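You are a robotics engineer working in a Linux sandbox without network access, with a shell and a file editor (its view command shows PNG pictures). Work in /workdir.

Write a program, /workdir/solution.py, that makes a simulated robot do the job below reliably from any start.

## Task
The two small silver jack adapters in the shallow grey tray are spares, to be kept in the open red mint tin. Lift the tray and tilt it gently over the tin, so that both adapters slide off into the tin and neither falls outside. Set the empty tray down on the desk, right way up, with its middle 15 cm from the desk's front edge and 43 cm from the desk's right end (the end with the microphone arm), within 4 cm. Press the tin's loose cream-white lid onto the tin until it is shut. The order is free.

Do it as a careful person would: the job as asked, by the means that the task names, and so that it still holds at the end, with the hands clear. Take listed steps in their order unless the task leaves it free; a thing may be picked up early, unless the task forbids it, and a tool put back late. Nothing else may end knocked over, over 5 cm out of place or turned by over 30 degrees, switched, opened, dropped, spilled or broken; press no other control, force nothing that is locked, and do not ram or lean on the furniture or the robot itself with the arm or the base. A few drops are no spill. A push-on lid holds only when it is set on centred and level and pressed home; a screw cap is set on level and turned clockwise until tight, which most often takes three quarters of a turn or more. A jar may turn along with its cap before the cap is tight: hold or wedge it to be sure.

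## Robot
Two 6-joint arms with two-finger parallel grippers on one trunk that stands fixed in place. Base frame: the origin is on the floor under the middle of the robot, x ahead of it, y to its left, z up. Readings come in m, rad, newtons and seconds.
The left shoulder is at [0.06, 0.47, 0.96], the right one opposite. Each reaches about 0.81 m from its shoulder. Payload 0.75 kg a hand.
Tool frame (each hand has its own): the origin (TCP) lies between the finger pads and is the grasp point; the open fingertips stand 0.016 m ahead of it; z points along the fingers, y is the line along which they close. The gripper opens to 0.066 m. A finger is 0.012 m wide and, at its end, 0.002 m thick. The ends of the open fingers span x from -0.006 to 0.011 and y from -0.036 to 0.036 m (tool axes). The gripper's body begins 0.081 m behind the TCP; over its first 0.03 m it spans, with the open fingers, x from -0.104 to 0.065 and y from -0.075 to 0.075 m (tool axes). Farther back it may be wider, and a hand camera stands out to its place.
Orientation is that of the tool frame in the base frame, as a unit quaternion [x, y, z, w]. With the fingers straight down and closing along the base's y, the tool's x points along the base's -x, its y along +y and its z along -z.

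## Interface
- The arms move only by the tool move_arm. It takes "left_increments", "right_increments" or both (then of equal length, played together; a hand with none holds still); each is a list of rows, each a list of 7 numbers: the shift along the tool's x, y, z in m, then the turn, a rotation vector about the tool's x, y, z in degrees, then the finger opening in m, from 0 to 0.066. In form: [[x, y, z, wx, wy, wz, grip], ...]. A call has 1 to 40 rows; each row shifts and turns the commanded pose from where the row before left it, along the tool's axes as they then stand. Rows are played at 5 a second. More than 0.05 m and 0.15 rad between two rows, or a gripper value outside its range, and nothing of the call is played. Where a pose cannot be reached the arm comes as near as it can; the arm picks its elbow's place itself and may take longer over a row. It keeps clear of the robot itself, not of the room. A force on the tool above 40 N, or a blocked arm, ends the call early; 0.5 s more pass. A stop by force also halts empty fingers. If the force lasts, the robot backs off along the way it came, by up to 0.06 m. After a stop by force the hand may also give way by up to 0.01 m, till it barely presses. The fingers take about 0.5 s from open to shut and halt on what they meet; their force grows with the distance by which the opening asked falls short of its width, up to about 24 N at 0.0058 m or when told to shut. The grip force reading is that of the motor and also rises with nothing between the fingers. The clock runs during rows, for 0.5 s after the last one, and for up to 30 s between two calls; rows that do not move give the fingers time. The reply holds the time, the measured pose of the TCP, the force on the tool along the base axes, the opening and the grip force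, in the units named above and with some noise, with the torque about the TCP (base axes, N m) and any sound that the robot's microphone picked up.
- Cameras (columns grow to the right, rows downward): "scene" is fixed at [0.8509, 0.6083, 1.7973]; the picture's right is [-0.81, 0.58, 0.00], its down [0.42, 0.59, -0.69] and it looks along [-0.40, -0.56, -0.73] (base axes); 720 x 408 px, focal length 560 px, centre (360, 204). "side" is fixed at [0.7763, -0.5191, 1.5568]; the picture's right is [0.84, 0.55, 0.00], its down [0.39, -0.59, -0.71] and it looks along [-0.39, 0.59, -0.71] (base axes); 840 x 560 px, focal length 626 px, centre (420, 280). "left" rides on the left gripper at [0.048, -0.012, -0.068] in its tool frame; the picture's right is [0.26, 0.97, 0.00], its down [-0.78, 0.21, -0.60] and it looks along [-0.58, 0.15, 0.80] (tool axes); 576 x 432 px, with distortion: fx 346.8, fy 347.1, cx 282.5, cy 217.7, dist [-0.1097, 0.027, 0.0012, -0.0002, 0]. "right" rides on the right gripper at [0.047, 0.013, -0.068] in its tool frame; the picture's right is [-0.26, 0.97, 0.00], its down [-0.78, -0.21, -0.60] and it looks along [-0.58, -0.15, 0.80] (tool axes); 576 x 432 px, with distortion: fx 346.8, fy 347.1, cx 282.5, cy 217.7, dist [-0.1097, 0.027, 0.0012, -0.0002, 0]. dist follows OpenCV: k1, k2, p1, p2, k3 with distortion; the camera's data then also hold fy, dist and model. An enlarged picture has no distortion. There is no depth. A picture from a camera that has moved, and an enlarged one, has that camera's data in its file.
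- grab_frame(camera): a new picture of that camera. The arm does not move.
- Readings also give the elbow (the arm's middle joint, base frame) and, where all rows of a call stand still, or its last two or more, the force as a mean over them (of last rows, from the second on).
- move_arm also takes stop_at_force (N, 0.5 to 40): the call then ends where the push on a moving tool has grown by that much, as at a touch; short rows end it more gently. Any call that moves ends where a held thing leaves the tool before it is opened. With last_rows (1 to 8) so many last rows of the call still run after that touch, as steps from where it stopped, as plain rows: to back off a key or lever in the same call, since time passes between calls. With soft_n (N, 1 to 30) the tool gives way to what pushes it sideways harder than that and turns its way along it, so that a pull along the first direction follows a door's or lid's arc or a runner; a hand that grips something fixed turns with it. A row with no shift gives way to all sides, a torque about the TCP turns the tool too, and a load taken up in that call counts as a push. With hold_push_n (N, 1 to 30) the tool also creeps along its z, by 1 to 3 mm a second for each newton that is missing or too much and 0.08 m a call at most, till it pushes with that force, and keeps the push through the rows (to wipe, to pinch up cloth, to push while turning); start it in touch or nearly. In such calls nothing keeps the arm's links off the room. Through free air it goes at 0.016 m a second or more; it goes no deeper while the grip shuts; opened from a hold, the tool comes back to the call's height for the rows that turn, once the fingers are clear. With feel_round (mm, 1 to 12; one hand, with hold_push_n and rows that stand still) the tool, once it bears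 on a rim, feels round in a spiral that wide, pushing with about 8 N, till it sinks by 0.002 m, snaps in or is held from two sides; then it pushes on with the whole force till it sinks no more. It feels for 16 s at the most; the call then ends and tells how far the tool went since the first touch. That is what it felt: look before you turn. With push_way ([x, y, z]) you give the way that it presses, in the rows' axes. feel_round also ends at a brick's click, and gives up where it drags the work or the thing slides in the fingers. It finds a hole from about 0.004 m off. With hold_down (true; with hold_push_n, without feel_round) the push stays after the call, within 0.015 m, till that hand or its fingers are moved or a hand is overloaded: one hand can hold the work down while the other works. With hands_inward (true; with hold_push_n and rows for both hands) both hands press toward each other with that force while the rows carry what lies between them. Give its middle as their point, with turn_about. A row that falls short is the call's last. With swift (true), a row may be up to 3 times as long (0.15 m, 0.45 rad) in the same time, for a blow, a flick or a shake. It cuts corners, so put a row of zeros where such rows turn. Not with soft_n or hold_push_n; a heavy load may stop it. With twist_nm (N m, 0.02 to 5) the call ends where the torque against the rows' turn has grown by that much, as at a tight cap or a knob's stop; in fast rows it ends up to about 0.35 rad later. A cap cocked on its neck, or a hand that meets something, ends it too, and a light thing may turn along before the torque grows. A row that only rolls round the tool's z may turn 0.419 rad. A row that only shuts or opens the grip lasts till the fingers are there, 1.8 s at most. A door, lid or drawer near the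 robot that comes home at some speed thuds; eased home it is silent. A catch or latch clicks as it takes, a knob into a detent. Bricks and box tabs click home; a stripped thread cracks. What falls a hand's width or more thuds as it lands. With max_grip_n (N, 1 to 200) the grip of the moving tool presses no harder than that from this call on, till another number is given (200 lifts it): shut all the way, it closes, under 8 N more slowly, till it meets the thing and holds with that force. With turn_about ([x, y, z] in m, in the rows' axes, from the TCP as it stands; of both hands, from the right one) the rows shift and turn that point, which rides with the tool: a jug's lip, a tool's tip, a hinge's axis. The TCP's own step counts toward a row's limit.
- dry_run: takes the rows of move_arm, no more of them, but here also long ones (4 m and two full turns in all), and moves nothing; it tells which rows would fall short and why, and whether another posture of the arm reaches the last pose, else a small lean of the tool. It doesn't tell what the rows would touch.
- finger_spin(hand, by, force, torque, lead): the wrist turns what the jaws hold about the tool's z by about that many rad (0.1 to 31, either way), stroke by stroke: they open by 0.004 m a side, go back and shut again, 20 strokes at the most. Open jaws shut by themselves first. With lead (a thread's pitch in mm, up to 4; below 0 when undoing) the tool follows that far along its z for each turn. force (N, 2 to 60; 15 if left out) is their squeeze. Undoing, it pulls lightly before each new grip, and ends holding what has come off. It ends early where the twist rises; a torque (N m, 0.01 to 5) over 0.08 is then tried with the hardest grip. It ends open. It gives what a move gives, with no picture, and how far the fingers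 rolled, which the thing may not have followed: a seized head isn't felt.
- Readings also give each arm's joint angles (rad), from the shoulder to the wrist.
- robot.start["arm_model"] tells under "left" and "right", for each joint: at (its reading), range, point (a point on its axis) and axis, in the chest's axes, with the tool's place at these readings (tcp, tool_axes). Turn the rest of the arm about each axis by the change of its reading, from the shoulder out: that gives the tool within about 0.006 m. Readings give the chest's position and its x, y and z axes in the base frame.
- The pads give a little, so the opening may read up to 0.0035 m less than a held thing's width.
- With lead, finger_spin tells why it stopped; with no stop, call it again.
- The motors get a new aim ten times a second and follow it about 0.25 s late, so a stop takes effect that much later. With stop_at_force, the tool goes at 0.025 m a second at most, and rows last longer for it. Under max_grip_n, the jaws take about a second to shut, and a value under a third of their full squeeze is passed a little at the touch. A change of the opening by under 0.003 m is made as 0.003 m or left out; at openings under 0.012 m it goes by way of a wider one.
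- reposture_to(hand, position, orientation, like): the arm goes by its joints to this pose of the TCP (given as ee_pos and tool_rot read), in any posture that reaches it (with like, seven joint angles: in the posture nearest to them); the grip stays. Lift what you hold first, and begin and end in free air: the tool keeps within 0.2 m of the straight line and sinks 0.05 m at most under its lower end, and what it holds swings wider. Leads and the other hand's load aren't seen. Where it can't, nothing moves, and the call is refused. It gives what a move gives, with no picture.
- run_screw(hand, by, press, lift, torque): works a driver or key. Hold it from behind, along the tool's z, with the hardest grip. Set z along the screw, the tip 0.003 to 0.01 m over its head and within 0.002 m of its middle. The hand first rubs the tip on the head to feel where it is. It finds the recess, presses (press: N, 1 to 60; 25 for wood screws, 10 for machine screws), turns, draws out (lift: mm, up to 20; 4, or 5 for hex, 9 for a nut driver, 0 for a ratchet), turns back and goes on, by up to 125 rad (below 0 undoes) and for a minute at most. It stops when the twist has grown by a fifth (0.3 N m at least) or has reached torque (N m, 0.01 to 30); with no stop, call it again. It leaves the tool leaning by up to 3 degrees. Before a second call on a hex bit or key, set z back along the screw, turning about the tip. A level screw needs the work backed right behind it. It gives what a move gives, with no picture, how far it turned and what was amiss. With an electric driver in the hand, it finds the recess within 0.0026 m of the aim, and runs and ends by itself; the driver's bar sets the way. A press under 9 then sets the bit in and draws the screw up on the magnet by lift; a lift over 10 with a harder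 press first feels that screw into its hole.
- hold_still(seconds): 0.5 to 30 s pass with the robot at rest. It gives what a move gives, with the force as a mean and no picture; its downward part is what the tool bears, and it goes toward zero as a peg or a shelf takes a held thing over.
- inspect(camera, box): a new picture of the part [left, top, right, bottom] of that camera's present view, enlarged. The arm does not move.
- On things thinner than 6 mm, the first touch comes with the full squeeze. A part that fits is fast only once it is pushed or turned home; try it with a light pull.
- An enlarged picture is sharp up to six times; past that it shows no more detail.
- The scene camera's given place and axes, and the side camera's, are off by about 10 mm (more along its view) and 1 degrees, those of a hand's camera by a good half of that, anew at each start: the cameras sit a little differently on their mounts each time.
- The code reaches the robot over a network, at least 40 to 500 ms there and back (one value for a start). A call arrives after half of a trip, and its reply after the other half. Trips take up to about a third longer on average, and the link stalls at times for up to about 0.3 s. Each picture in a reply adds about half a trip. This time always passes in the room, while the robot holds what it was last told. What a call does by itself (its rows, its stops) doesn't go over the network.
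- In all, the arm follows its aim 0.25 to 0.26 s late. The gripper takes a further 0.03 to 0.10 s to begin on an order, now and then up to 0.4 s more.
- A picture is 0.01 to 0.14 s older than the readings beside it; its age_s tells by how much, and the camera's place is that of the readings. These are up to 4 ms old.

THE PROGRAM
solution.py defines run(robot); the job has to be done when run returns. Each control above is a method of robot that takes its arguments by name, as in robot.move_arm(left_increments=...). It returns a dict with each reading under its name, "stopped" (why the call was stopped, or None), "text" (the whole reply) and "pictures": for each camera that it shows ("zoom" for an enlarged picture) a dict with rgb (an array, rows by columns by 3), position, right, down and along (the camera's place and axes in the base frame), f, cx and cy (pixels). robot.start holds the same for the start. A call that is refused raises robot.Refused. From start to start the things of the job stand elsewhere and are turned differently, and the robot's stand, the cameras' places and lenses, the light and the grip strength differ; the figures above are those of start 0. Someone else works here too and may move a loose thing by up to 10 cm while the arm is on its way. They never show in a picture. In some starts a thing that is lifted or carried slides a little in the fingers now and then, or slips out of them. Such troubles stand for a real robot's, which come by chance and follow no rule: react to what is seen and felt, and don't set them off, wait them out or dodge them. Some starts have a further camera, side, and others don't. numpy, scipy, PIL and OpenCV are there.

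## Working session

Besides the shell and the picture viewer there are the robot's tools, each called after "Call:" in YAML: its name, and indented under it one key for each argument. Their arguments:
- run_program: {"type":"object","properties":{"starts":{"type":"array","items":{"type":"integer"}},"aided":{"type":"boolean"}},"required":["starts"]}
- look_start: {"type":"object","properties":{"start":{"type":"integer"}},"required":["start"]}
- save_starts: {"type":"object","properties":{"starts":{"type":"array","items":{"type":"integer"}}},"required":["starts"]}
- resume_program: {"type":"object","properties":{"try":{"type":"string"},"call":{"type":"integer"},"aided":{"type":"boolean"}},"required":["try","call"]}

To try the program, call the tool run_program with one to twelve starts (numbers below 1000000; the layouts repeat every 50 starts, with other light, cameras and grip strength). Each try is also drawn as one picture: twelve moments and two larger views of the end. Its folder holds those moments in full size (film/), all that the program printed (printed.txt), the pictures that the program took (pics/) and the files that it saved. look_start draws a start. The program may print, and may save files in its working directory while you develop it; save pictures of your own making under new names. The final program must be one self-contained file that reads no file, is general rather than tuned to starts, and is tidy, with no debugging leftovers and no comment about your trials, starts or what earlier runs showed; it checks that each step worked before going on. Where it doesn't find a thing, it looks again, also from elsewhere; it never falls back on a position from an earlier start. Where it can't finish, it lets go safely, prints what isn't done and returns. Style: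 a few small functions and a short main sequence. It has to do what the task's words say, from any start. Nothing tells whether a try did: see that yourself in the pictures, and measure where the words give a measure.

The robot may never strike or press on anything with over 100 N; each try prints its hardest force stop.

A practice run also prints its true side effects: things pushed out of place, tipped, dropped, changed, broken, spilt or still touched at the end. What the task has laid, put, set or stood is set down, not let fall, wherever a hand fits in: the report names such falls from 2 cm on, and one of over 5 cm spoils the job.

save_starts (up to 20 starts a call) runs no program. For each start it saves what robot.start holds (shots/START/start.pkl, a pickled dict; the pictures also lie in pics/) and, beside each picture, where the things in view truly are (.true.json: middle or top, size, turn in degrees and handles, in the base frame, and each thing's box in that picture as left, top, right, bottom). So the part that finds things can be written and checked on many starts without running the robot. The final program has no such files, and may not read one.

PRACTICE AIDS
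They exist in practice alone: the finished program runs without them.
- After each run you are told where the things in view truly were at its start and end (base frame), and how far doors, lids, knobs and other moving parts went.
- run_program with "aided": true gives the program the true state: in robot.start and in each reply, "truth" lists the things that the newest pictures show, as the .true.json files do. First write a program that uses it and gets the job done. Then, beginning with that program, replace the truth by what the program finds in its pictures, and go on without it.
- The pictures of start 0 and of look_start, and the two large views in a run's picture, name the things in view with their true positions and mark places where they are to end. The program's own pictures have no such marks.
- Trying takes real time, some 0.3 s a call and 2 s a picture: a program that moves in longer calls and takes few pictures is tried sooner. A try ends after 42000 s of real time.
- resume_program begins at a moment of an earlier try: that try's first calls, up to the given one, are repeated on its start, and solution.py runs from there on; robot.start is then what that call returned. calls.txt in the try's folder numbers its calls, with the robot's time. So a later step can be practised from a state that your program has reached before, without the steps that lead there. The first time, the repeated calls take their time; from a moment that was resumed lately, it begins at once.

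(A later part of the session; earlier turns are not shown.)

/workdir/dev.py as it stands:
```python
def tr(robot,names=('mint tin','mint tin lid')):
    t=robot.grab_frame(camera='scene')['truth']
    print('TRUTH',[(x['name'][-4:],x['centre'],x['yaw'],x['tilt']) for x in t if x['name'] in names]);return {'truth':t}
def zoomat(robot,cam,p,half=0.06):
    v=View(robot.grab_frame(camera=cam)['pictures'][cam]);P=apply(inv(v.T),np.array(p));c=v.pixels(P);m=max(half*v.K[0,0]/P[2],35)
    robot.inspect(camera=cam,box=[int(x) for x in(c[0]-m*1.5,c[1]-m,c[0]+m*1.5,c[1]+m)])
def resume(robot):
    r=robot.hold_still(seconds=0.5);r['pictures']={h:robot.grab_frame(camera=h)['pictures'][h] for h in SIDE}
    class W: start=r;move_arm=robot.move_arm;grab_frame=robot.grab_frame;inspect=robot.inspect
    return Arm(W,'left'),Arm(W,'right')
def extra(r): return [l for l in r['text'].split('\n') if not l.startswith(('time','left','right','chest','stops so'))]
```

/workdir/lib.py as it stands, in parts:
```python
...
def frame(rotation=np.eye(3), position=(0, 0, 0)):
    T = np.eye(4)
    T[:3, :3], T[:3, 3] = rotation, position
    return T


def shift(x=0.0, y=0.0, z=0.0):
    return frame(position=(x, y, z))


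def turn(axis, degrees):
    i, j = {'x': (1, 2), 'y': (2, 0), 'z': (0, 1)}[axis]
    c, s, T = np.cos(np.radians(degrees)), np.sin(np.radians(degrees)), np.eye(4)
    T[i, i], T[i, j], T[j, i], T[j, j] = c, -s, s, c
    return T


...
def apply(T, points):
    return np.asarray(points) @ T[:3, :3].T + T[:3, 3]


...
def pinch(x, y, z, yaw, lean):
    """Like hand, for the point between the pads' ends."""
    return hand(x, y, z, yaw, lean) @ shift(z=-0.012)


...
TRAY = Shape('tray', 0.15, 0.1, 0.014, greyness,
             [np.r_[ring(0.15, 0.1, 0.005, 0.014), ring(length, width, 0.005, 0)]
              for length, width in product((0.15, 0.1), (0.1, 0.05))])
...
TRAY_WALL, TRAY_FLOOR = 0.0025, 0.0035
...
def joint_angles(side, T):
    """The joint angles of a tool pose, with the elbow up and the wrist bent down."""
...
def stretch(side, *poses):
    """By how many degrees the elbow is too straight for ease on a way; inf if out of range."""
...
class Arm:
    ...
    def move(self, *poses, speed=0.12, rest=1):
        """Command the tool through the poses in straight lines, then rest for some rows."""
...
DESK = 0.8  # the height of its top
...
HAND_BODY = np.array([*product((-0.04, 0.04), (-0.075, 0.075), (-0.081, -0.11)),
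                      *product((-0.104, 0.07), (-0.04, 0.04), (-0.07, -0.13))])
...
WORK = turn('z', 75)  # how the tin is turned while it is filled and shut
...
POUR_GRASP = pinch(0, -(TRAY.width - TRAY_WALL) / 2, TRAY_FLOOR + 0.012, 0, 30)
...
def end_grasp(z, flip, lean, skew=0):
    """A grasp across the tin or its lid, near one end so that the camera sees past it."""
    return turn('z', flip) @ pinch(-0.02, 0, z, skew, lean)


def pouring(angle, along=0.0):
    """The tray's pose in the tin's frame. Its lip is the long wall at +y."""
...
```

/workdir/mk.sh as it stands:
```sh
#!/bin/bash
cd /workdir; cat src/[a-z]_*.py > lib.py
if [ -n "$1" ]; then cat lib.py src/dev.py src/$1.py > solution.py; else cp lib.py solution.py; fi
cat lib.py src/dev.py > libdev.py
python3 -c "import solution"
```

Call:
resume_program:
  try: "019_start18"
  call: 66
  aided: true

```text
start 18: the program ran to its end; ended at 104 s after 12 calls; force stops 0; side effects: none; picture: runs/022_start18/film.png
truly, at the start (base frame, m): badge blank tray middle [0.5, -0.13, 0.807], turned -90.0 degrees; mint tin middle [0.422, 0.06, 0.835], turned 8.0 degrees; jack adapter middle [0.5, -0.146, 0.809], turned -90.0 degrees; jack adapter middle [0.509, -0.121, 0.809], turned -90.0 degrees; studio desk top [0.52, 0.04, 0.8], turned -90.0 degrees; microphone boom middle [0.522, -0.286, 1.223], turned to 45.0 degrees (shut -5.0, open 45.0); mint tin lid middle [0.5, 0.15, 0.806], turned -90.0 degrees
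truly, at the end (base frame, m): badge blank tray middle [0.506, -0.084, 0.807], turned -91.0 degrees; mint tin middle [0.445, 0.032, 0.835], turned -109.0 degrees; jack adapter middle [0.467, -0.092, 0.808], turned -83.0 degrees; jack adapter middle [0.496, -0.075, 0.808], turned -82.0 degrees; studio desk top [0.52, 0.04, 0.8], turned -90.0 degrees; gate pedal footswitch middle [0.666, -0.142, 0.847], slid to -0.0 (shut 0.0, open 0.004); chorus pedal footswitch middle [0.696, -0.067, 0.847], slid to -0.0 (shut 0.0, open 0.004); gate pedal middle [0.7, -0.145, 0.82], turned -95.0 degrees; chorus pedal middle [0.73, -0.065, 0.82], turned -86.0 degrees; gate pedal level knob middle [0.735, -0.133, 0.848], turned to 108.0 degrees (shut 0.0, open 270.0); gate pedal depth knob middle [0.733, -0.163, 0.848], turned to 108.0 degrees (shut 0.0, open 270.0); pick box lid middle [0.72, 0.015, 0.849], turned -78.0 degrees; pick box middle [0.72, 0.015, 0.823], turned -78.0 degrees; chorus pedal depth knob middle [0.765, -0.078, 0.848], turned to 108.0 degrees (shut 0.0, open 270.0); chorus pedal level knob middle [0.763, -0.048, 0.848], turned to 108.0 degrees (shut 0.0, open 270.0); preamp power switch middle [0.732, -0.239, 0.911], turned to 38.0 degrees (shut 0.0, open 38.0)
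truly, parts that move: microphone boom turns from -5 (shut) to 45 (open) degrees: 45 at the start, 45 to 45 on the way, 45 at the end; microphone arm turns from -20 (shut) to 80 (open) degrees: -20 at the start, -20 to -20 on the way, -20 at the end; function key slides from 0 (shut) to 2 (open) mm: -0 at the start, -0 to -0 on the way, -0 at the end; space bar slides from 0 (shut) to 2 (open) mm: -0 at the start, -0 to -0 on the way, -0 at the end; left alt key slides from 0 (shut) to 2 (open) mm: -0 at the start, -0 to -0 on the way, -0 at the end; left control key slides from 0 (shut) to 2 (open) mm: -0 at the start, -0 to -0 on the way, -0 at the end; right alt key slides from 0 (shut) to 2 (open) mm: -0 at the start, -0 to -0 on the way, -0 at the end; right control key slides from 0 (shut) to 2 (open) mm: -0 at the start, -0 to -0 on the way, -0 at the end
start 92.4 w 0.0023 f 33.0 None [(array([ 9.5, 50.4, 15.8]), 0.807, 0, -90.0)]
lift 94.3 w 0.0023 f 33.0 None [(array([ 9.8, 49.6, 16.1]), 0.833, 3, -90.0)]
0 96.8 w 0.0023 f 33.2 None [(array([10.7, 50.2, 16.8]), 0.836, 2, -90.0)]
1 99.3 w 0.0021 f 33.0 None [(array([13.5, 49.8, 21.6]), 0.831, 0, -90.0)]
2 101.8 w 0.0021 f 32.7 None [(array([13.2, 49.9, 21.6]), 0.829, 0, -90.0)]
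3 104.0 w 0.0 f 25.2 stopped in row 7 (right hand): the held thing left the tool; the commanded pose is now the measured one [(array([27.4, 44.6, 59.8]), 0.807, 0, -91.0)]
```

Call:
resume_program:
  try: "019_start20"
  call: 76
  aided: true

```text
start 20: the program ran to its end; ended at 120 s after 16 calls; force stops 0; side effects: none; picture: runs/023_start20/film.png
truly, at the start (base frame, m): badge blank tray middle [0.4, -0.08, 0.807], turned -90.0 degrees; mint tin middle [0.358, 0.068, 0.835], turned -51.0 degrees; jack adapter middle [0.4, -0.096, 0.809], turned -90.0 degrees; jack adapter middle [0.409, -0.071, 0.809], turned -90.0 degrees; studio desk top [0.42, 0.09, 0.8], turned -90.0 degrees; microphone boom middle [0.422, -0.236, 1.223], turned to 45.0 degrees (shut -5.0, open 45.0); mint tin lid middle [0.4, 0.2, 0.806], turned -90.0 degrees; gate pedal footswitch middle [0.566, -0.092, 0.847], slid to -0.0 (shut 0.0, open 0.004); preamp power switch middle [0.632, -0.19, 0.911], turned to 38.0 degrees (shut 0.0, open 38.0); headphones middle [0.421, 0.444, 0.842], turned -70.0 degrees; chorus pedal footswitch middle [0.596, -0.017, 0.847], slid to -0.0 (shut 0.0, open 0.004)
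truly, at the end (base frame, m): badge blank tray middle [0.391, -0.08, 0.807], turned -88.0 degrees; mint tin middle [0.448, 0.069, 0.835], turned -103.0 degrees; jack adapter middle [0.384, -0.098, 0.808], turned -86.0 degrees; jack adapter middle [0.411, -0.084, 0.808], turned -65.0 degrees; studio desk top [0.42, 0.09, 0.8], turned -90.0 degrees; gate pedal footswitch middle [0.566, -0.092, 0.847], slid to -0.0 (shut 0.0, open 0.004); gate pedal middle [0.6, -0.095, 0.82], turned -95.0 degrees; chorus pedal footswitch middle [0.596, -0.017, 0.847], slid to -0.0 (shut 0.0, open 0.004); chorus pedal middle [0.63, -0.015, 0.82], turned -86.0 degrees; chorus pedal depth knob middle [0.665, -0.028, 0.848], turned to 108.0 degrees (shut 0.0, open 270.0); pick box lid middle [0.62, 0.065, 0.849], turned -78.0 degrees; pick box middle [0.62, 0.065, 0.823], turned -78.0 degrees; chorus pedal level knob middle [0.663, 0.002, 0.848], turned to 108.0 degrees (shut 0.0, open 270.0); headphones middle [0.421, 0.444, 0.842], turned -70.0 degrees; keyboard tray middle [0.5, 0.087, 0.649], slid to 0.0 (shut 0.0, open 0.26); mint tin lid middle [0.4, 0.2, 0.806], turned -90.0 degrees
truly, parts that move: microphone boom turns from -5 (shut) to 45 (open) degrees: 45 at the start, 45 to 45 on the way, 45 at the end; gate pedal footswitch slides from 0 (shut) to 4 (open) mm: -0 at the start, -0 to -0 on the way, -0 at the end; preamp power switch turns from 0 (shut) to 38 (open) degrees: 38 at the start, 38 to 38 on the way, 38 at the end; chorus pedal footswitch slides from 0 (shut) to 4 (open) mm: -0 at the start, -0 to -0 on the way, -0 at the end; microphone arm turns from -20 (shut) to 80 (open) degrees: -20 at the start, -20 to -20 on the way, -20 at the end; preamp phantom switch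 turns from 0 (shut) to 38 (open) degrees: -0 at the start, -0 to -0 on the way, -0 at the end; compressor power switch turns from 0 (shut) to 38 (open) degrees: -0 at the start, -0 to -0 on the way, -0 at the end; gate pedal depth knob turns from 0 (shut) to 270 (open) degrees: 108 at the start, 108 to 108 on the way, 108 at the end
start 103.2 w 0.0024 f 24.6 None [(array([ 0.9, 45.9, 17.8]), 0.807, 0, -90.0)]
lift 105.2 w 0.0024 f 23.8 None [(array([ 1.2, 46.5, 22.7]), 0.835, 1, -91.0)]
0 107.8 w 0.0024 f 24.0 None [(array([ 1.8, 46.2, 22. ]), 0.839, 1, -90.0)]
1 110.4 w 0.0024 f 23.7 None [(array([ 4. , 45.5, 29.3]), 0.833, 5, -91.0)]
2 112.9 w 0.0024 f 23.6 None [(array([ 4.6, 45.1, 28.7]), 0.833, 5, -91.0)]
3 115.5 w 0.0024 f 24.3 None [(array([ 4.6, 44.7, 28.7]), 0.833, 5, -91.0)]
4 118.0 w 0.0024 f 23.6 None [(array([15.1, 43.7, 52.4]), 0.807, 0, -88.0)]
5 119.3 w 0.0 f 18.3 stopped in row 1 (right hand): the held thing left the tool; the commanded pose is now the measured one [(array([16.6, 44.1, 55.1]), 0.807, 0, -88.0)]
```

```bash
cd /workdir; cat > src/exp9.py <<'E'

def run(robot):
    S='left';last=[None]
    def pose(r): return frame(Rotation.from_quat(r[S+'_tool_rot']).as_matrix(),r[S+'_ee_pos'])
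    def st(tag,r):
        P=pose(r)
        t=[x for x in robot.grab_frame(camera=S)['truth'] if x['name']=='mint tin'][0]
        d=(np.array(t['centre'])-P[:3,3])*1000
        if last[0] is None or norm(d-last[0])>3 or r['stopped']: print(tag,r['time_s'],'w',r[S+'_width'],r['stopped'],d.round(1),t['centre'][2],t['tilt'],t['yaw']);last[0]=d
        return d
    mv=lambda rows:robot.move_arm(left_increments=rows)
    r=robot.hold_still(seconds=1);P=pose(r);d0=st('start',r)
    up=P[:3,:3].T@[0,0,1];side=P[:3,:3].T@[-1,0,0]
    r=mv([[*(up*.012),0,0,0,0]]*6);st('lift',r)
    for k in range(30):
        r=mv([[*(side*.012*(-1)**k),0,0,0,0]]*6);d=st(k,r)
        if r['stopped'] or d[2]-d0[2]<-14:
            print('regrasp');mv([[*(-up*.012),0,0,0,0]]*3);mv([[0]*6+[.066]]*3);mv([[*(-up*.012),0,0,0,.066]]*3);r=mv([[0]*7]*4);d0=st('again',r);r=mv([[*(up*.012),0,0,0,0]]*6);st('lift',r)
E
./mk.sh exp9
```

```text
(no output)
```

Call:
resume_program:
  try: "019_start18"
  call: 35
  aided: true

```text
start 18: the program ran to its end; ended at 114 s after 64 calls; force stops 0; side effects: red tin is still touched; picture: runs/024_start18/film.png
truly, at the start (base frame, m): badge blank tray middle [0.5, -0.13, 0.807], turned -90.0 degrees; mint tin middle [0.422, 0.06, 0.835], turned 8.0 degrees; jack adapter middle [0.5, -0.146, 0.809], turned -90.0 degrees; jack adapter middle [0.509, -0.121, 0.809], turned -90.0 degrees; studio desk top [0.52, 0.04, 0.8], turned -90.0 degrees; microphone boom middle [0.522, -0.286, 1.223], turned to 45.0 degrees (shut -5.0, open 45.0); mint tin lid middle [0.5, 0.15, 0.806], turned -90.0 degrees
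truly, at the end (base frame, m): badge blank tray middle [0.5, -0.13, 0.807], turned -90.0 degrees; mint tin middle [0.42, 0.062, 0.9], turned 8.0 degrees; jack adapter middle [0.5, -0.146, 0.809], turned -90.0 degrees; jack adapter middle [0.509, -0.121, 0.809], turned -90.0 degrees; studio desk top [0.52, 0.04, 0.8], turned -90.0 degrees; mint tin lid middle [0.5, 0.15, 0.806], turned -90.0 degrees; right shift key middle [0.391, 0.044, 0.678], slid to -0.0 (shut 0.0, open 0.002); enter key middle [0.412, 0.037, 0.678], slid to -0.0 (shut 0.0, open 0.002); right control key middle [0.367, 0.054, 0.678], slid to -0.0 (shut 0.0, open 0.002); right alt key middle [0.367, 0.084, 0.678], slid to -0.0 (shut 0.0, open 0.002); left arrow key middle [0.367, -0.002, 0.678], slid to -0.0 (shut 0.0, open 0.002); up arrow key middle [0.387, -0.022, 0.678], slid to -0.0 (shut 0.0, open 0.002); down arrow key middle [0.367, -0.022, 0.678], slid to -0.0 (shut 0.0, open 0.002); computer keyboard middle [0.409, 0.12, 0.667], turned -90.0 degrees; right arrow key middle [0.367, -0.041, 0.678], slid to -0.0 (shut 0.0, open 0.002); space bar middle [0.367, 0.16, 0.678], slid to -0.0 (shut 0.0, open 0.002)
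truly, parts that move: microphone boom turns from -5 (shut) to 45 (open) degrees: 45 at the start, 45 to 45 on the way, 45 at the end; microphone arm turns from -20 (shut) to 80 (open) degrees: -20 at the start, -20 to -20 on the way, -20 at the end; function key slides from 0 (shut) to 2 (open) mm: -0 at the start, -0 to -0 on the way, -0 at the end; space bar slides from 0 (shut) to 2 (open) mm: -0 at the start, -0 to -0 on the way, -0 at the end; left alt key slides from 0 (shut) to 2 (open) mm: -0 at the start, -0 to -0 on the way, -0 at the end; left control key slides from 0 (shut) to 2 (open) mm: -0 at the start, -0 to -0 on the way, -0 at the end; right alt key slides from 0 (shut) to 2 (open) mm: -0 at the start, -0 to -0 on the way, -0 at the end; right control key slides from 0 (shut) to 2 (open) mm: -0 at the start, -0 to -0 on the way, -0 at the end
start 48.7 w 0.0489 None [ 22.8  -0.6 -20.4] 0.835 0 9.0
19 92.3 w 0.0489 None [ 23.3   0.  -23.7] 0.899 7 8.0
```

```bash
cd /workdir; grep 'grip right' runs/019_start12/trace.txt runs/019_start6/trace.txt runs/019_start36/trace.txt; cat > src/exp9.py <<'E'

def run(robot):
    S='right';out=[]
    def pose(r): return frame(Rotation.from_quat(r[S+'_tool_rot']).as_matrix(),r[S+'_ee_pos'])
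    def st(r):
        t=[x for x in robot.grab_frame(camera=S)['truth'] if x['name']=='badge blank tray'][0]
        d=(np.array(t['centre'])-pose(r)[:3,3])*1000;out.append('%.1f/%d'%(d[2],t['tilt']))
        return d
    mv=lambda rows:robot.move_arm(right_increments=rows)
    r=robot.hold_still(seconds=1);P=pose(r);d0=st(r);print('force',r[S+'_gripper_force'],r[S+'_width'])
    up=P[:3,:3].T@[0,0,1];side=P[:3,:3].T@[0,-1,0]
    r=mv([[*(up*.012),0,0,0,0]]*5);d0=st(r)
    for k in range(30):
        r=mv([[*(side*.012*(-1)**k),0,0,0,0]]*5);d=st(r)
        if r['stopped']: out.append('DROP');break
        if d[2]-d0[2]<-3:
            out.append('regrasp');mv([[*(-up*.012),0,0,0,0]]*4);mv([[0]*6+[.012]]*3);mv([[*(-up*.012),0,0,0,.012]]*2);r=mv([[0]*7]*4);st(r);r=mv([[*(up*.012),0,0,0,0]]*6);d0=st(r)
    print(*out)
E
./mk.sh exp9
```

```text
runs/019_start12/trace.txt:66 grip right 0.0022
runs/019_start6/trace.txt:47 grip right 0.0513
runs/019_start6/trace.txt:80 grip right 0.0024
runs/019_start6/trace.txt:167 grip right 0.0024
runs/019_start6/trace.txt:289 grip right 0.0519
runs/019_start36/trace.txt:42 grip right 0.049
runs/019_start36/trace.txt:78 grip right 0.0024
runs/019_start36/trace.txt:328 grip right 0.0524
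```

Call:
resume_program:
  try: "019_start18"
  call: 66
  aided: true

```text
start 18: the program ran to its end; ended at 185 s after 92 calls; force stops 0; side effects: blank tray is still touched; picture: runs/025_start18/film.png
truly, at the start (base frame, m): badge blank tray middle [0.5, -0.13, 0.807], turned -90.0 degrees; mint tin middle [0.422, 0.06, 0.835], turned 8.0 degrees; jack adapter middle [0.5, -0.146, 0.809], turned -90.0 degrees; jack adapter middle [0.509, -0.121, 0.809], turned -90.0 degrees; studio desk top [0.52, 0.04, 0.8], turned -90.0 degrees; microphone boom middle [0.522, -0.286, 1.223], turned to 45.0 degrees (shut -5.0, open 45.0); mint tin lid middle [0.5, 0.15, 0.806], turned -90.0 degrees
truly, at the end (base frame, m): badge blank tray middle [0.502, -0.132, 0.859], turned -90.0 degrees; mint tin middle [0.445, 0.032, 0.835], turned -109.0 degrees; jack adapter middle [0.494, -0.151, 0.86], turned -79.0 degrees; jack adapter middle [0.507, -0.127, 0.86], turned -81.0 degrees; studio desk top [0.52, 0.04, 0.8], turned -90.0 degrees; gate pedal footswitch middle [0.666, -0.142, 0.847], slid to -0.0 (shut 0.0, open 0.004); gate pedal middle [0.7, -0.145, 0.82], turned -95.0 degrees; chorus pedal footswitch middle [0.696, -0.067, 0.847], slid to -0.0 (shut 0.0, open 0.004); gate pedal level knob middle [0.735, -0.133, 0.848], turned to 108.0 degrees (shut 0.0, open 270.0); gate pedal depth knob middle [0.733, -0.163, 0.848], turned to 108.0 degrees (shut 0.0, open 270.0); chorus pedal middle [0.73, -0.065, 0.82], turned -86.0 degrees; preamp power switch middle [0.732, -0.239, 0.911], turned to 38.0 degrees (shut 0.0, open 38.0); compressor power switch middle [0.732, -0.239, 0.835], turned to -0.0 degrees (shut 0.0, open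 38.0); chorus pedal depth knob middle [0.765, -0.078, 0.848], turned to 108.0 degrees (shut 0.0, open 270.0); pick box lid middle [0.72, 0.015, 0.849], turned -78.0 degrees; chorus pedal level knob middle [0.763, -0.048, 0.848], turned to 108.0 degrees (shut 0.0, open 270.0)
truly, parts that move: microphone boom turns from -5 (shut) to 45 (open) degrees: 45 at the start, 45 to 45 on the way, 45 at the end; gate pedal footswitch slides from 0 (shut) to 4 (open) mm: -0 at the start, -0 to -0 on the way, -0 at the end; chorus pedal footswitch slides from 0 (shut) to 4 (open) mm: -0 at the start, -0 to -0 on the way, -0 at the end; gate pedal level knob turns from 0 (shut) to 270 (open) degrees: 108 at the start, 108 to 108 on the way, 108 at the end; gate pedal depth knob turns from 0 (shut) to 270 (open) degrees: 108 at the start, 108 to 108 on the way, 108 at the end; compressor power switch turns from 0 (shut) to 38 (open) degrees: -0 at the start, -0 to -0 on the way, -0 at the end; chorus pedal depth knob turns from 0 (shut) to 270 (open) degrees: 108 at the start, 108 to 108 on the way, 108 at the end; chorus pedal level knob turns from 0 (shut) to 270 (open) degrees: 108 at the start, 108 to 108 on the way, 108 at the end
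force 33.0 0.0023
-18.0/0 -16.0/3 -16.8/2 -18.7/1 -17.0/2 -18.6/1 -17.1/2 -18.4/1 -16.2/2 -18.4/1 -23.2/1 regrasp -17.9/0 -16.0/2 -25.9/2 regrasp -18.0/0 -16.0/3 -16.9/2 -18.7/1 -16.6/2 -19.0/1 regrasp -17.9/0 -16.9/2 -16.6/2 -18.7/1 -17.2/2 -19.0/1 -16.9/2 -18.4/1 -17.0/2 -19.3/1 -16.6/2 -18.8/1 -16.5/2 -18.7/1 -20.8/1 regrasp -17.6/0 -16.4/2 -19.1/1 -16.3/2 -18.7/1
```

```bash
cd /workdir; cat > src/exp9.py <<'E'

def run(robot):
    S='right';out=[]
    def pose(r): return frame(Rotation.from_quat(r[S+'_tool_rot']).as_matrix(),r[S+'_ee_pos'])
    def st(r):
        t=[x for x in robot.grab_frame(camera=S)['truth'] if x['name']=='badge blank tray']
        if t: d=apply(inv(pose(r)),t[0]['centre'])*1000;out.append('%.0f,%.0f/%d'%(d[0],d[2],t[0]['tilt']))
    mv=lambda rows:robot.move_arm(right_increments=rows)
    r=robot.hold_still(seconds=1);P=pose(r);st(r)
    axis=P[:3,:3].T@[0,1,0]
    r=mv([[*(P[:3,:3].T@[-.02,0,.035]),0,0,0,0]]*4);st(r)
    for angle,n in ((102,30),(-22,40)):
        r=mv([[0,0,0,*(-axis*angle/14),0]]*14);out.append('TILT');st(r)
        for k in range(n):
            r=mv([[*(-axis*.014*(-1)**k),0,0,0,0]]*5)
            if k%2: st(r)
            if r['stopped']: print(*out,'DROP');return
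    print(*out)
E
./mk.sh exp9
```

```text
(no output)
```

Call:
resume_program:
  try: "019_start18"
  call: 66
  aided: true

```text
start 18: the program ran to its end; ended at 230 s after 113 calls; force stops 0; side effects: blank tray was dropped, not set down; picture: runs/026_start18/film.png
truly, at the start (base frame, m): badge blank tray middle [0.5, -0.13, 0.807], turned -90.0 degrees; mint tin middle [0.422, 0.06, 0.835], turned 8.0 degrees; jack adapter middle [0.5, -0.146, 0.809], turned -90.0 degrees; jack adapter middle [0.509, -0.121, 0.809], turned -90.0 degrees; studio desk top [0.52, 0.04, 0.8], turned -90.0 degrees; microphone boom middle [0.522, -0.286, 1.223], turned to 45.0 degrees (shut -5.0, open 45.0); mint tin lid middle [0.5, 0.15, 0.806], turned -90.0 degrees
truly, at the end (base frame, m): badge blank tray middle [0.474, -0.126, 0.807], turned -92.0 degrees; mint tin middle [0.445, 0.032, 0.835], turned -109.0 degrees; jack adapter middle [0.504, -0.115, 0.814], turned 173.0 degrees; jack adapter middle [0.465, -0.077, 0.808], turned 32.0 degrees; studio desk top [0.52, 0.04, 0.8], turned -90.0 degrees; gate pedal footswitch middle [0.666, -0.142, 0.847], slid to -0.0 (shut 0.0, open 0.004); chorus pedal footswitch middle [0.696, -0.067, 0.847], slid to -0.0 (shut 0.0, open 0.004); gate pedal middle [0.7, -0.145, 0.82], turned -95.0 degrees; preamp power switch middle [0.732, -0.239, 0.911], turned to 38.0 degrees (shut 0.0, open 38.0); gate pedal depth knob middle [0.733, -0.163, 0.848], turned to 108.0 degrees (shut 0.0, open 270.0); gate pedal level knob middle [0.735, -0.133, 0.848], turned to 108.0 degrees (shut 0.0, open 270.0); chorus pedal middle [0.73, -0.065, 0.82], turned -86.0 degrees; microphone boom middle [0.522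, -0.286, 1.223], turned to 45.0 degrees (shut -5.0, open 45.0); compressor power switch middle [0.732, -0.239, 0.835], turned to -0.0 degrees (shut 0.0, open 38.0); pick box lid middle [0.72, 0.015, 0.849], turned -78.0 degrees; headphones middle [0.521, 0.395, 0.842], turned -70.0 degrees
truly, parts that move: microphone boom turns from -5 (shut) to 45 (open) degrees: 45 at the start, 45 to 45 on the way, 45 at the end; gate pedal footswitch slides from 0 (shut) to 4 (open) mm: -0 at the start, -0 to -0 on the way, -0 at the end; chorus pedal footswitch slides from 0 (shut) to 4 (open) mm: -0 at the start, -0 to -0 on the way, -0 at the end; gate pedal level knob turns from 0 (shut) to 270 (open) degrees: 108 at the start, 108 to 108 on the way, 108 at the end; gate pedal depth knob turns from 0 (shut) to 270 (open) degrees: 108 at the start, 108 to 108 on the way, 108 at the end; compressor power switch turns from 0 (shut) to 38 (open) degrees: -0 at the start, -0 to -0 on the way, -0 at the end; chorus pedal depth knob turns from 0 (shut) to 270 (open) degrees: 108 at the start, 108 to 108 on the way, 108 at the end; chorus pedal level knob turns from 0 (shut) to 270 (open) degrees: 108 at the start, 108 to 108 on the way, 108 at the end
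9,16/0 11,16/1 TILT 8,16/47 8,16/49 8,16/49 9,19/49 9,19/49 14,29/56 15,30/58 15,30/58 15,30/58 15,30/58 14,30/58 16,30/58 15,30/58 15,30/58 15,30/58 14,31/58 TILT 61,111/0 61,115/0 60,114/0 59,116/0 60,116/0 60,116/0 60,117/0 61,115/0 60,117/0 60,115/0 62,115/0 61,116/0 59,115/0 62,115/0 61,115/0 61,117/0 61,116/0 61,115/0 60,115/0 61,116/0 59,115/0
```

```bash
cd /workdir; cat > src/exp9.py <<'E'

def run(robot):
    S='right';out=[]
    arm=object.__new__(Arm);arm.robot,arm.side,arm.opening,arm.trail=robot,S,0,[];arm.reading=robot.hold_still(seconds=1);arm.command=arm.pose
    def st():
        t=[x for x in robot.grab_frame(camera=S)['truth'] if x['name']=='badge blank tray']
        if t: d=apply(inv(arm.pose),t[0]['centre'])*1000;out.append('%.0f,%.0f/%d'%(d[0],d[2],t[0]['tilt']))
    st();place=shift(0.45,-0.03,DESK+.03)@WORK
    try:
        arm.move(shift(z=.05)@arm.pose,*(place@pouring(a)@POUR_GRASP for a in (30,60,80,102)));st()
        for angle,n in ((102,20),(82,20)):
            P=place@pouring(angle)@POUR_GRASP;arm.move(P);out.append('TILT');st()
            for k in range(n):
                arm.move(shift(y=-.06)@P,P,rest=0);st()
    except Trouble as t: print(t)
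    print(*out)
E
./mk.sh exp9
```

```text
(no output)
```

Call:
resume_program:
  try: "019_start18"
  call: 66
  aided: true

```text
start 18: the program ran to its end; ended at 185 s after 88 calls; force stops 0; side effects: blank tray tipped; blank tray is still touched; picture: runs/027_start18/film.png
truly, at the start (base frame, m): badge blank tray middle [0.5, -0.13, 0.807], turned -90.0 degrees; mint tin middle [0.422, 0.06, 0.835], turned 8.0 degrees; jack adapter middle [0.5, -0.146, 0.809], turned -90.0 degrees; jack adapter middle [0.509, -0.121, 0.809], turned -90.0 degrees; studio desk top [0.52, 0.04, 0.8], turned -90.0 degrees; microphone boom middle [0.522, -0.286, 1.223], turned to 45.0 degrees (shut -5.0, open 45.0); mint tin lid middle [0.5, 0.15, 0.806], turned -90.0 degrees
truly, at the end (base frame, m): badge blank tray middle [0.476, -0.028, 0.957], turned -95.0 degrees; mint tin middle [0.446, 0.035, 0.835], turned -107.0 degrees; jack adapter middle [0.467, -0.036, 0.915], turned -95.0 degrees; jack adapter middle [0.399, -0.114, 0.804], turned -101.0 degrees; studio desk top [0.52, 0.04, 0.8], turned -90.0 degrees; mint tin lid middle [0.5, 0.15, 0.806], turned -90.0 degrees; gate pedal footswitch middle [0.666, -0.142, 0.847], slid to -0.0 (shut 0.0, open 0.004); chorus pedal footswitch middle [0.696, -0.067, 0.847], slid to -0.0 (shut 0.0, open 0.004); pick box lid middle [0.72, 0.015, 0.849], turned -78.0 degrees; headphones middle [0.521, 0.395, 0.842], turned -70.0 degrees; gate pedal middle [0.7, -0.145, 0.82], turned -95.0 degrees; pick box middle [0.72, 0.015, 0.823], turned -78.0 degrees; chorus pedal middle [0.73, -0.065, 0.82], turned -86.0 degrees; gate pedal level knob middle [0.735, -0.133, 0.848], turned to 108.0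 degrees (shut 0.0, open 270.0); microphone boom middle [0.522, -0.286, 1.223], turned to 45.0 degrees (shut -5.0, open 45.0); up arrow key middle [0.387, -0.022, 0.678], slid to -0.0 (shut 0.0, open 0.002)
truly, parts that move: microphone boom turns from -5 (shut) to 45 (open) degrees: 45 at the start, 45 to 45 on the way, 45 at the end; gate pedal footswitch slides from 0 (shut) to 4 (open) mm: -0 at the start, -0 to -0 on the way, -0 at the end; chorus pedal footswitch slides from 0 (shut) to 4 (open) mm: -0 at the start, -0 to -0 on the way, -0 at the end; gate pedal level knob turns from 0 (shut) to 270 (open) degrees: 108 at the start, 108 to 108 on the way, 108 at the end; gate pedal depth knob turns from 0 (shut) to 270 (open) degrees: 108 at the start, 108 to 108 on the way, 108 at the end; compressor power switch turns from 0 (shut) to 38 (open) degrees: -0 at the start, -0 to -0 on the way, -0 at the end; chorus pedal depth knob turns from 0 (shut) to 270 (open) degrees: 108 at the start, 108 to 108 on the way, 108 at the end; chorus pedal level knob turns from 0 (shut) to 270 (open) degrees: 108 at the start, 108 to 108 on the way, 108 at the end
9,16/0 2,15/103 TILT 1,14/103 2,15/103 1,14/103 -3,16/103 -3,17/103 -3,17/103 -4,17/103 -3,16/103 -3,17/103 -4,17/103 -3,17/103 -3,17/103 -5,17/103 -5,17/103 -5,17/103 -10,18/103 -10,18/103 -9,17/103 -9,18/103 -9,18/103 -10,17/103 TILT -9,18/82 -8,25/83 -7,25/83 -7,25/83 -7,24/83 -7,24/83 -7,25/83 -7,25/83 -7,24/83 -8,25/83 -7,25/83 -6,25/83 -7,24/83 -7,25/83 -7,25/83 -7,25/83 -7,25/83 -7,25/83 -7,24/83 -7,25/83 -8,24/83
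```

```bash
cd /workdir; cat > t16.py <<'E'
from lib import *
def grasp(end,lean,flip):
    # tool leans toward the lip (+y); flip 1: camera side up
    return pinch(end*0.07375,0,TRAY_FLOOR+0.012,90*flip,lean*flip)
def tilted(angle,ahead,z):
    tray=turn('x',-angle);low=apply(tray,TRAY.hulls[0])[:,2].min();lip=apply(tray,(0,0.0475,0.014))
    return shift(0,ahead-lip[1],z-low)@tray
def low(poses): return min(apply(T,HAND_BODY)[:,2].min() for T in poses)-0.8
res=[]
for (x,y),h,d,lean,flip in product([(0.44,0.0),(0.44,0.04),(0.42,-0.03),(0.46,0.03)],range(15,100,10),('in','out'),(25,35,45),(1,-1)):
    tin=shift(x,y,0.8)@turn('z',h+(180 if d=='out' else 0));G=grasp(-1 if d=='in' else 1,lean,flip)
    way=[tin@tilted(a,-0.05,0.0)@G for a in (0,25,50,70)]+[tin@tilted(70,-0.05,0.09)@G]+[tin@tilted(a,-0.011,0.08)@G for a in (70,95,120)]
    s=stretch('right',*way)
    if s<30 and low(way)>0.012:
        q=np.array([joint_angles('right',T) for T in way]);res.append((round(s),(x,y),h,d,lean,flip,round(low(way),3),q.min(0).round().astype(int).tolist()[1:],q.max(0).round().astype(int).tolist()[1:]))
for d in('in','out'):
  for p in [(0.44,0.0),(0.44,0.04),(0.42,-0.03),(0.46,0.03)]:
    for r in sorted(r for r in res if r[3]==d and r[1]==p)[:5]: print(r)
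import pickle
m=pickle.load(open('shots/0/start.pkl','rb'))['arm_model']['right']
print([np.degrees(j['range']).round().tolist() for j in (m['joints'] if 'joints' in m else m)] if isinstance(m,dict) else m)
for p in [(0.44,0.0),(0.44,0.04),(0.42,-0.03),(0.46,0.03)]:
    for h in (35,55,75,95,115):
        print(p,h,[round(min(99,stretch('left',*(shift(*p,z)@turn('z',h)@end_grasp(0.011,180,l) for z in (.87,.89))))) for l in (20,30,40)],end=' | ')
    print()
E
python3 t16.py
```

```text
(16, (0.44, 0.0), 55, 'in', 25, -1, np.float64(0.04), [40, 46, -85, 71, 64], [63, 68, 23, 109, 118])
(0, (0.42, -0.03), 55, 'in', 25, -1, np.float64(0.04), [32, 63, -82, 66, 59], [56, 81, 23, 109, 126])
(5, (0.42, -0.03), 55, 'in', 35, -1, np.float64(0.023), [30, 57, -75, 66, 56], [53, 81, 30, 104, 125])
(5, (0.42, -0.03), 55, 'in', 35, 1, np.float64(0.026), [30, 57, -75, 66, -124], [53, 81, 30, 104, -55])
(8, (0.42, -0.03), 45, 'in', 45, 1, np.float64(0.024), [30, 54, -64, 67, -125], [56, 79, 42, 111, -61])
(10, (0.42, -0.03), 45, 'in', 35, -1, np.float64(0.023), [33, 52, -73, 67, 59], [60, 79, 34, 115, 118])
(21, (0.44, 0.0), 45, 'out', 25, -1, np.float64(0.04), [39, 41, -22, 70, -120], [61, 69, 86, 107, -63])
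(25, (0.44, 0.0), 55, 'out', 45, 1, np.float64(0.024), [39, 37, -41, 73, 70], [64, 66, 69, 111, 119])
(2, (0.42, -0.03), 45, 'out', 25, -1, np.float64(0.04), [31, 60, -22, 65, -127], [55, 82, 83, 108, -58])
(5, (0.42, -0.03), 55, 'out', 45, 1, np.float64(0.024), [30, 57, -41, 67, 61], [54, 79, 65, 109, 125])
(7, (0.42, -0.03), 55, 'out', 35, -1, np.float64(0.023), [32, 55, -33, 68, -119], [59, 79, 73, 113, -59])
(7, (0.42, -0.03), 55, 'out', 35, 1, np.float64(0.026), [32, 55, -33, 68, 61], [59, 79, 73, 113, 121])
(8, (0.42, -0.03), 45, 'out', 35, -1, np.float64(0.023), [30, 54, -30, 65, -126], [55, 81, 75, 103, -56])Traceback (most recent call last):
  File "/workdir/t16.py", line 21, in <module>
    print([np.degrees(j['range']).round().tolist() for j in (m['joints'] if 'joints' in m else m)] if isinstance(m,dict) else m)
                      ~^^^^^^^^^
TypeError: string indices must be integers, not 'str'
```

```bash
cd /workdir; ls; ls src; cat mk.sh; wc -l src/*.py
```

```text
cal.pkl
core.py
dev.py
exp1.py
exp2.py
exp3.py
exp4.py
kin.py
kin0.py
lay.py
lib.py
libdev.py
mk.sh
moves.txt
pick.py
pics
poursim.py
runs
scan.py
sheet.py
shots
show.py
showlog.py
solution.py
src
start0
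t1.py
t10.py
t11.py
t12.py
t13.py
t14.py
t15.py
t16.py
t2.py
t3.py
t4.py
t5.py
t6.py
t7.py
t8.py
t9.py
tab.py
trace.txt
v
vis.py
a_geometry.py
b_vision.py
c_arm.py
d_steps.py
dev.py
e_job.py
exp5.py
exp6.py
exp7.py
exp8.py
exp9.py
log.py
#!/bin/bash
cd /workdir; cat src/[a-z]_*.py > lib.py
if [ -n "$1" ]; then cat lib.py src/dev.py src/$1.py > solution.py; else cp lib.py solution.py; fi
cat lib.py src/dev.py > libdev.py
python3 -c "import solution"
   96 src/a_geometry.py
  230 src/b_vision.py
  205 src/c_arm.py
  132 src/d_steps.py
   31 src/dev.py
  263 src/e_job.py
   13 src/exp5.py
   10 src/exp6.py
   27 src/exp7.py
   28 src/exp8.py
   16 src/exp9.py
   56 src/log.py
 1107 total
```

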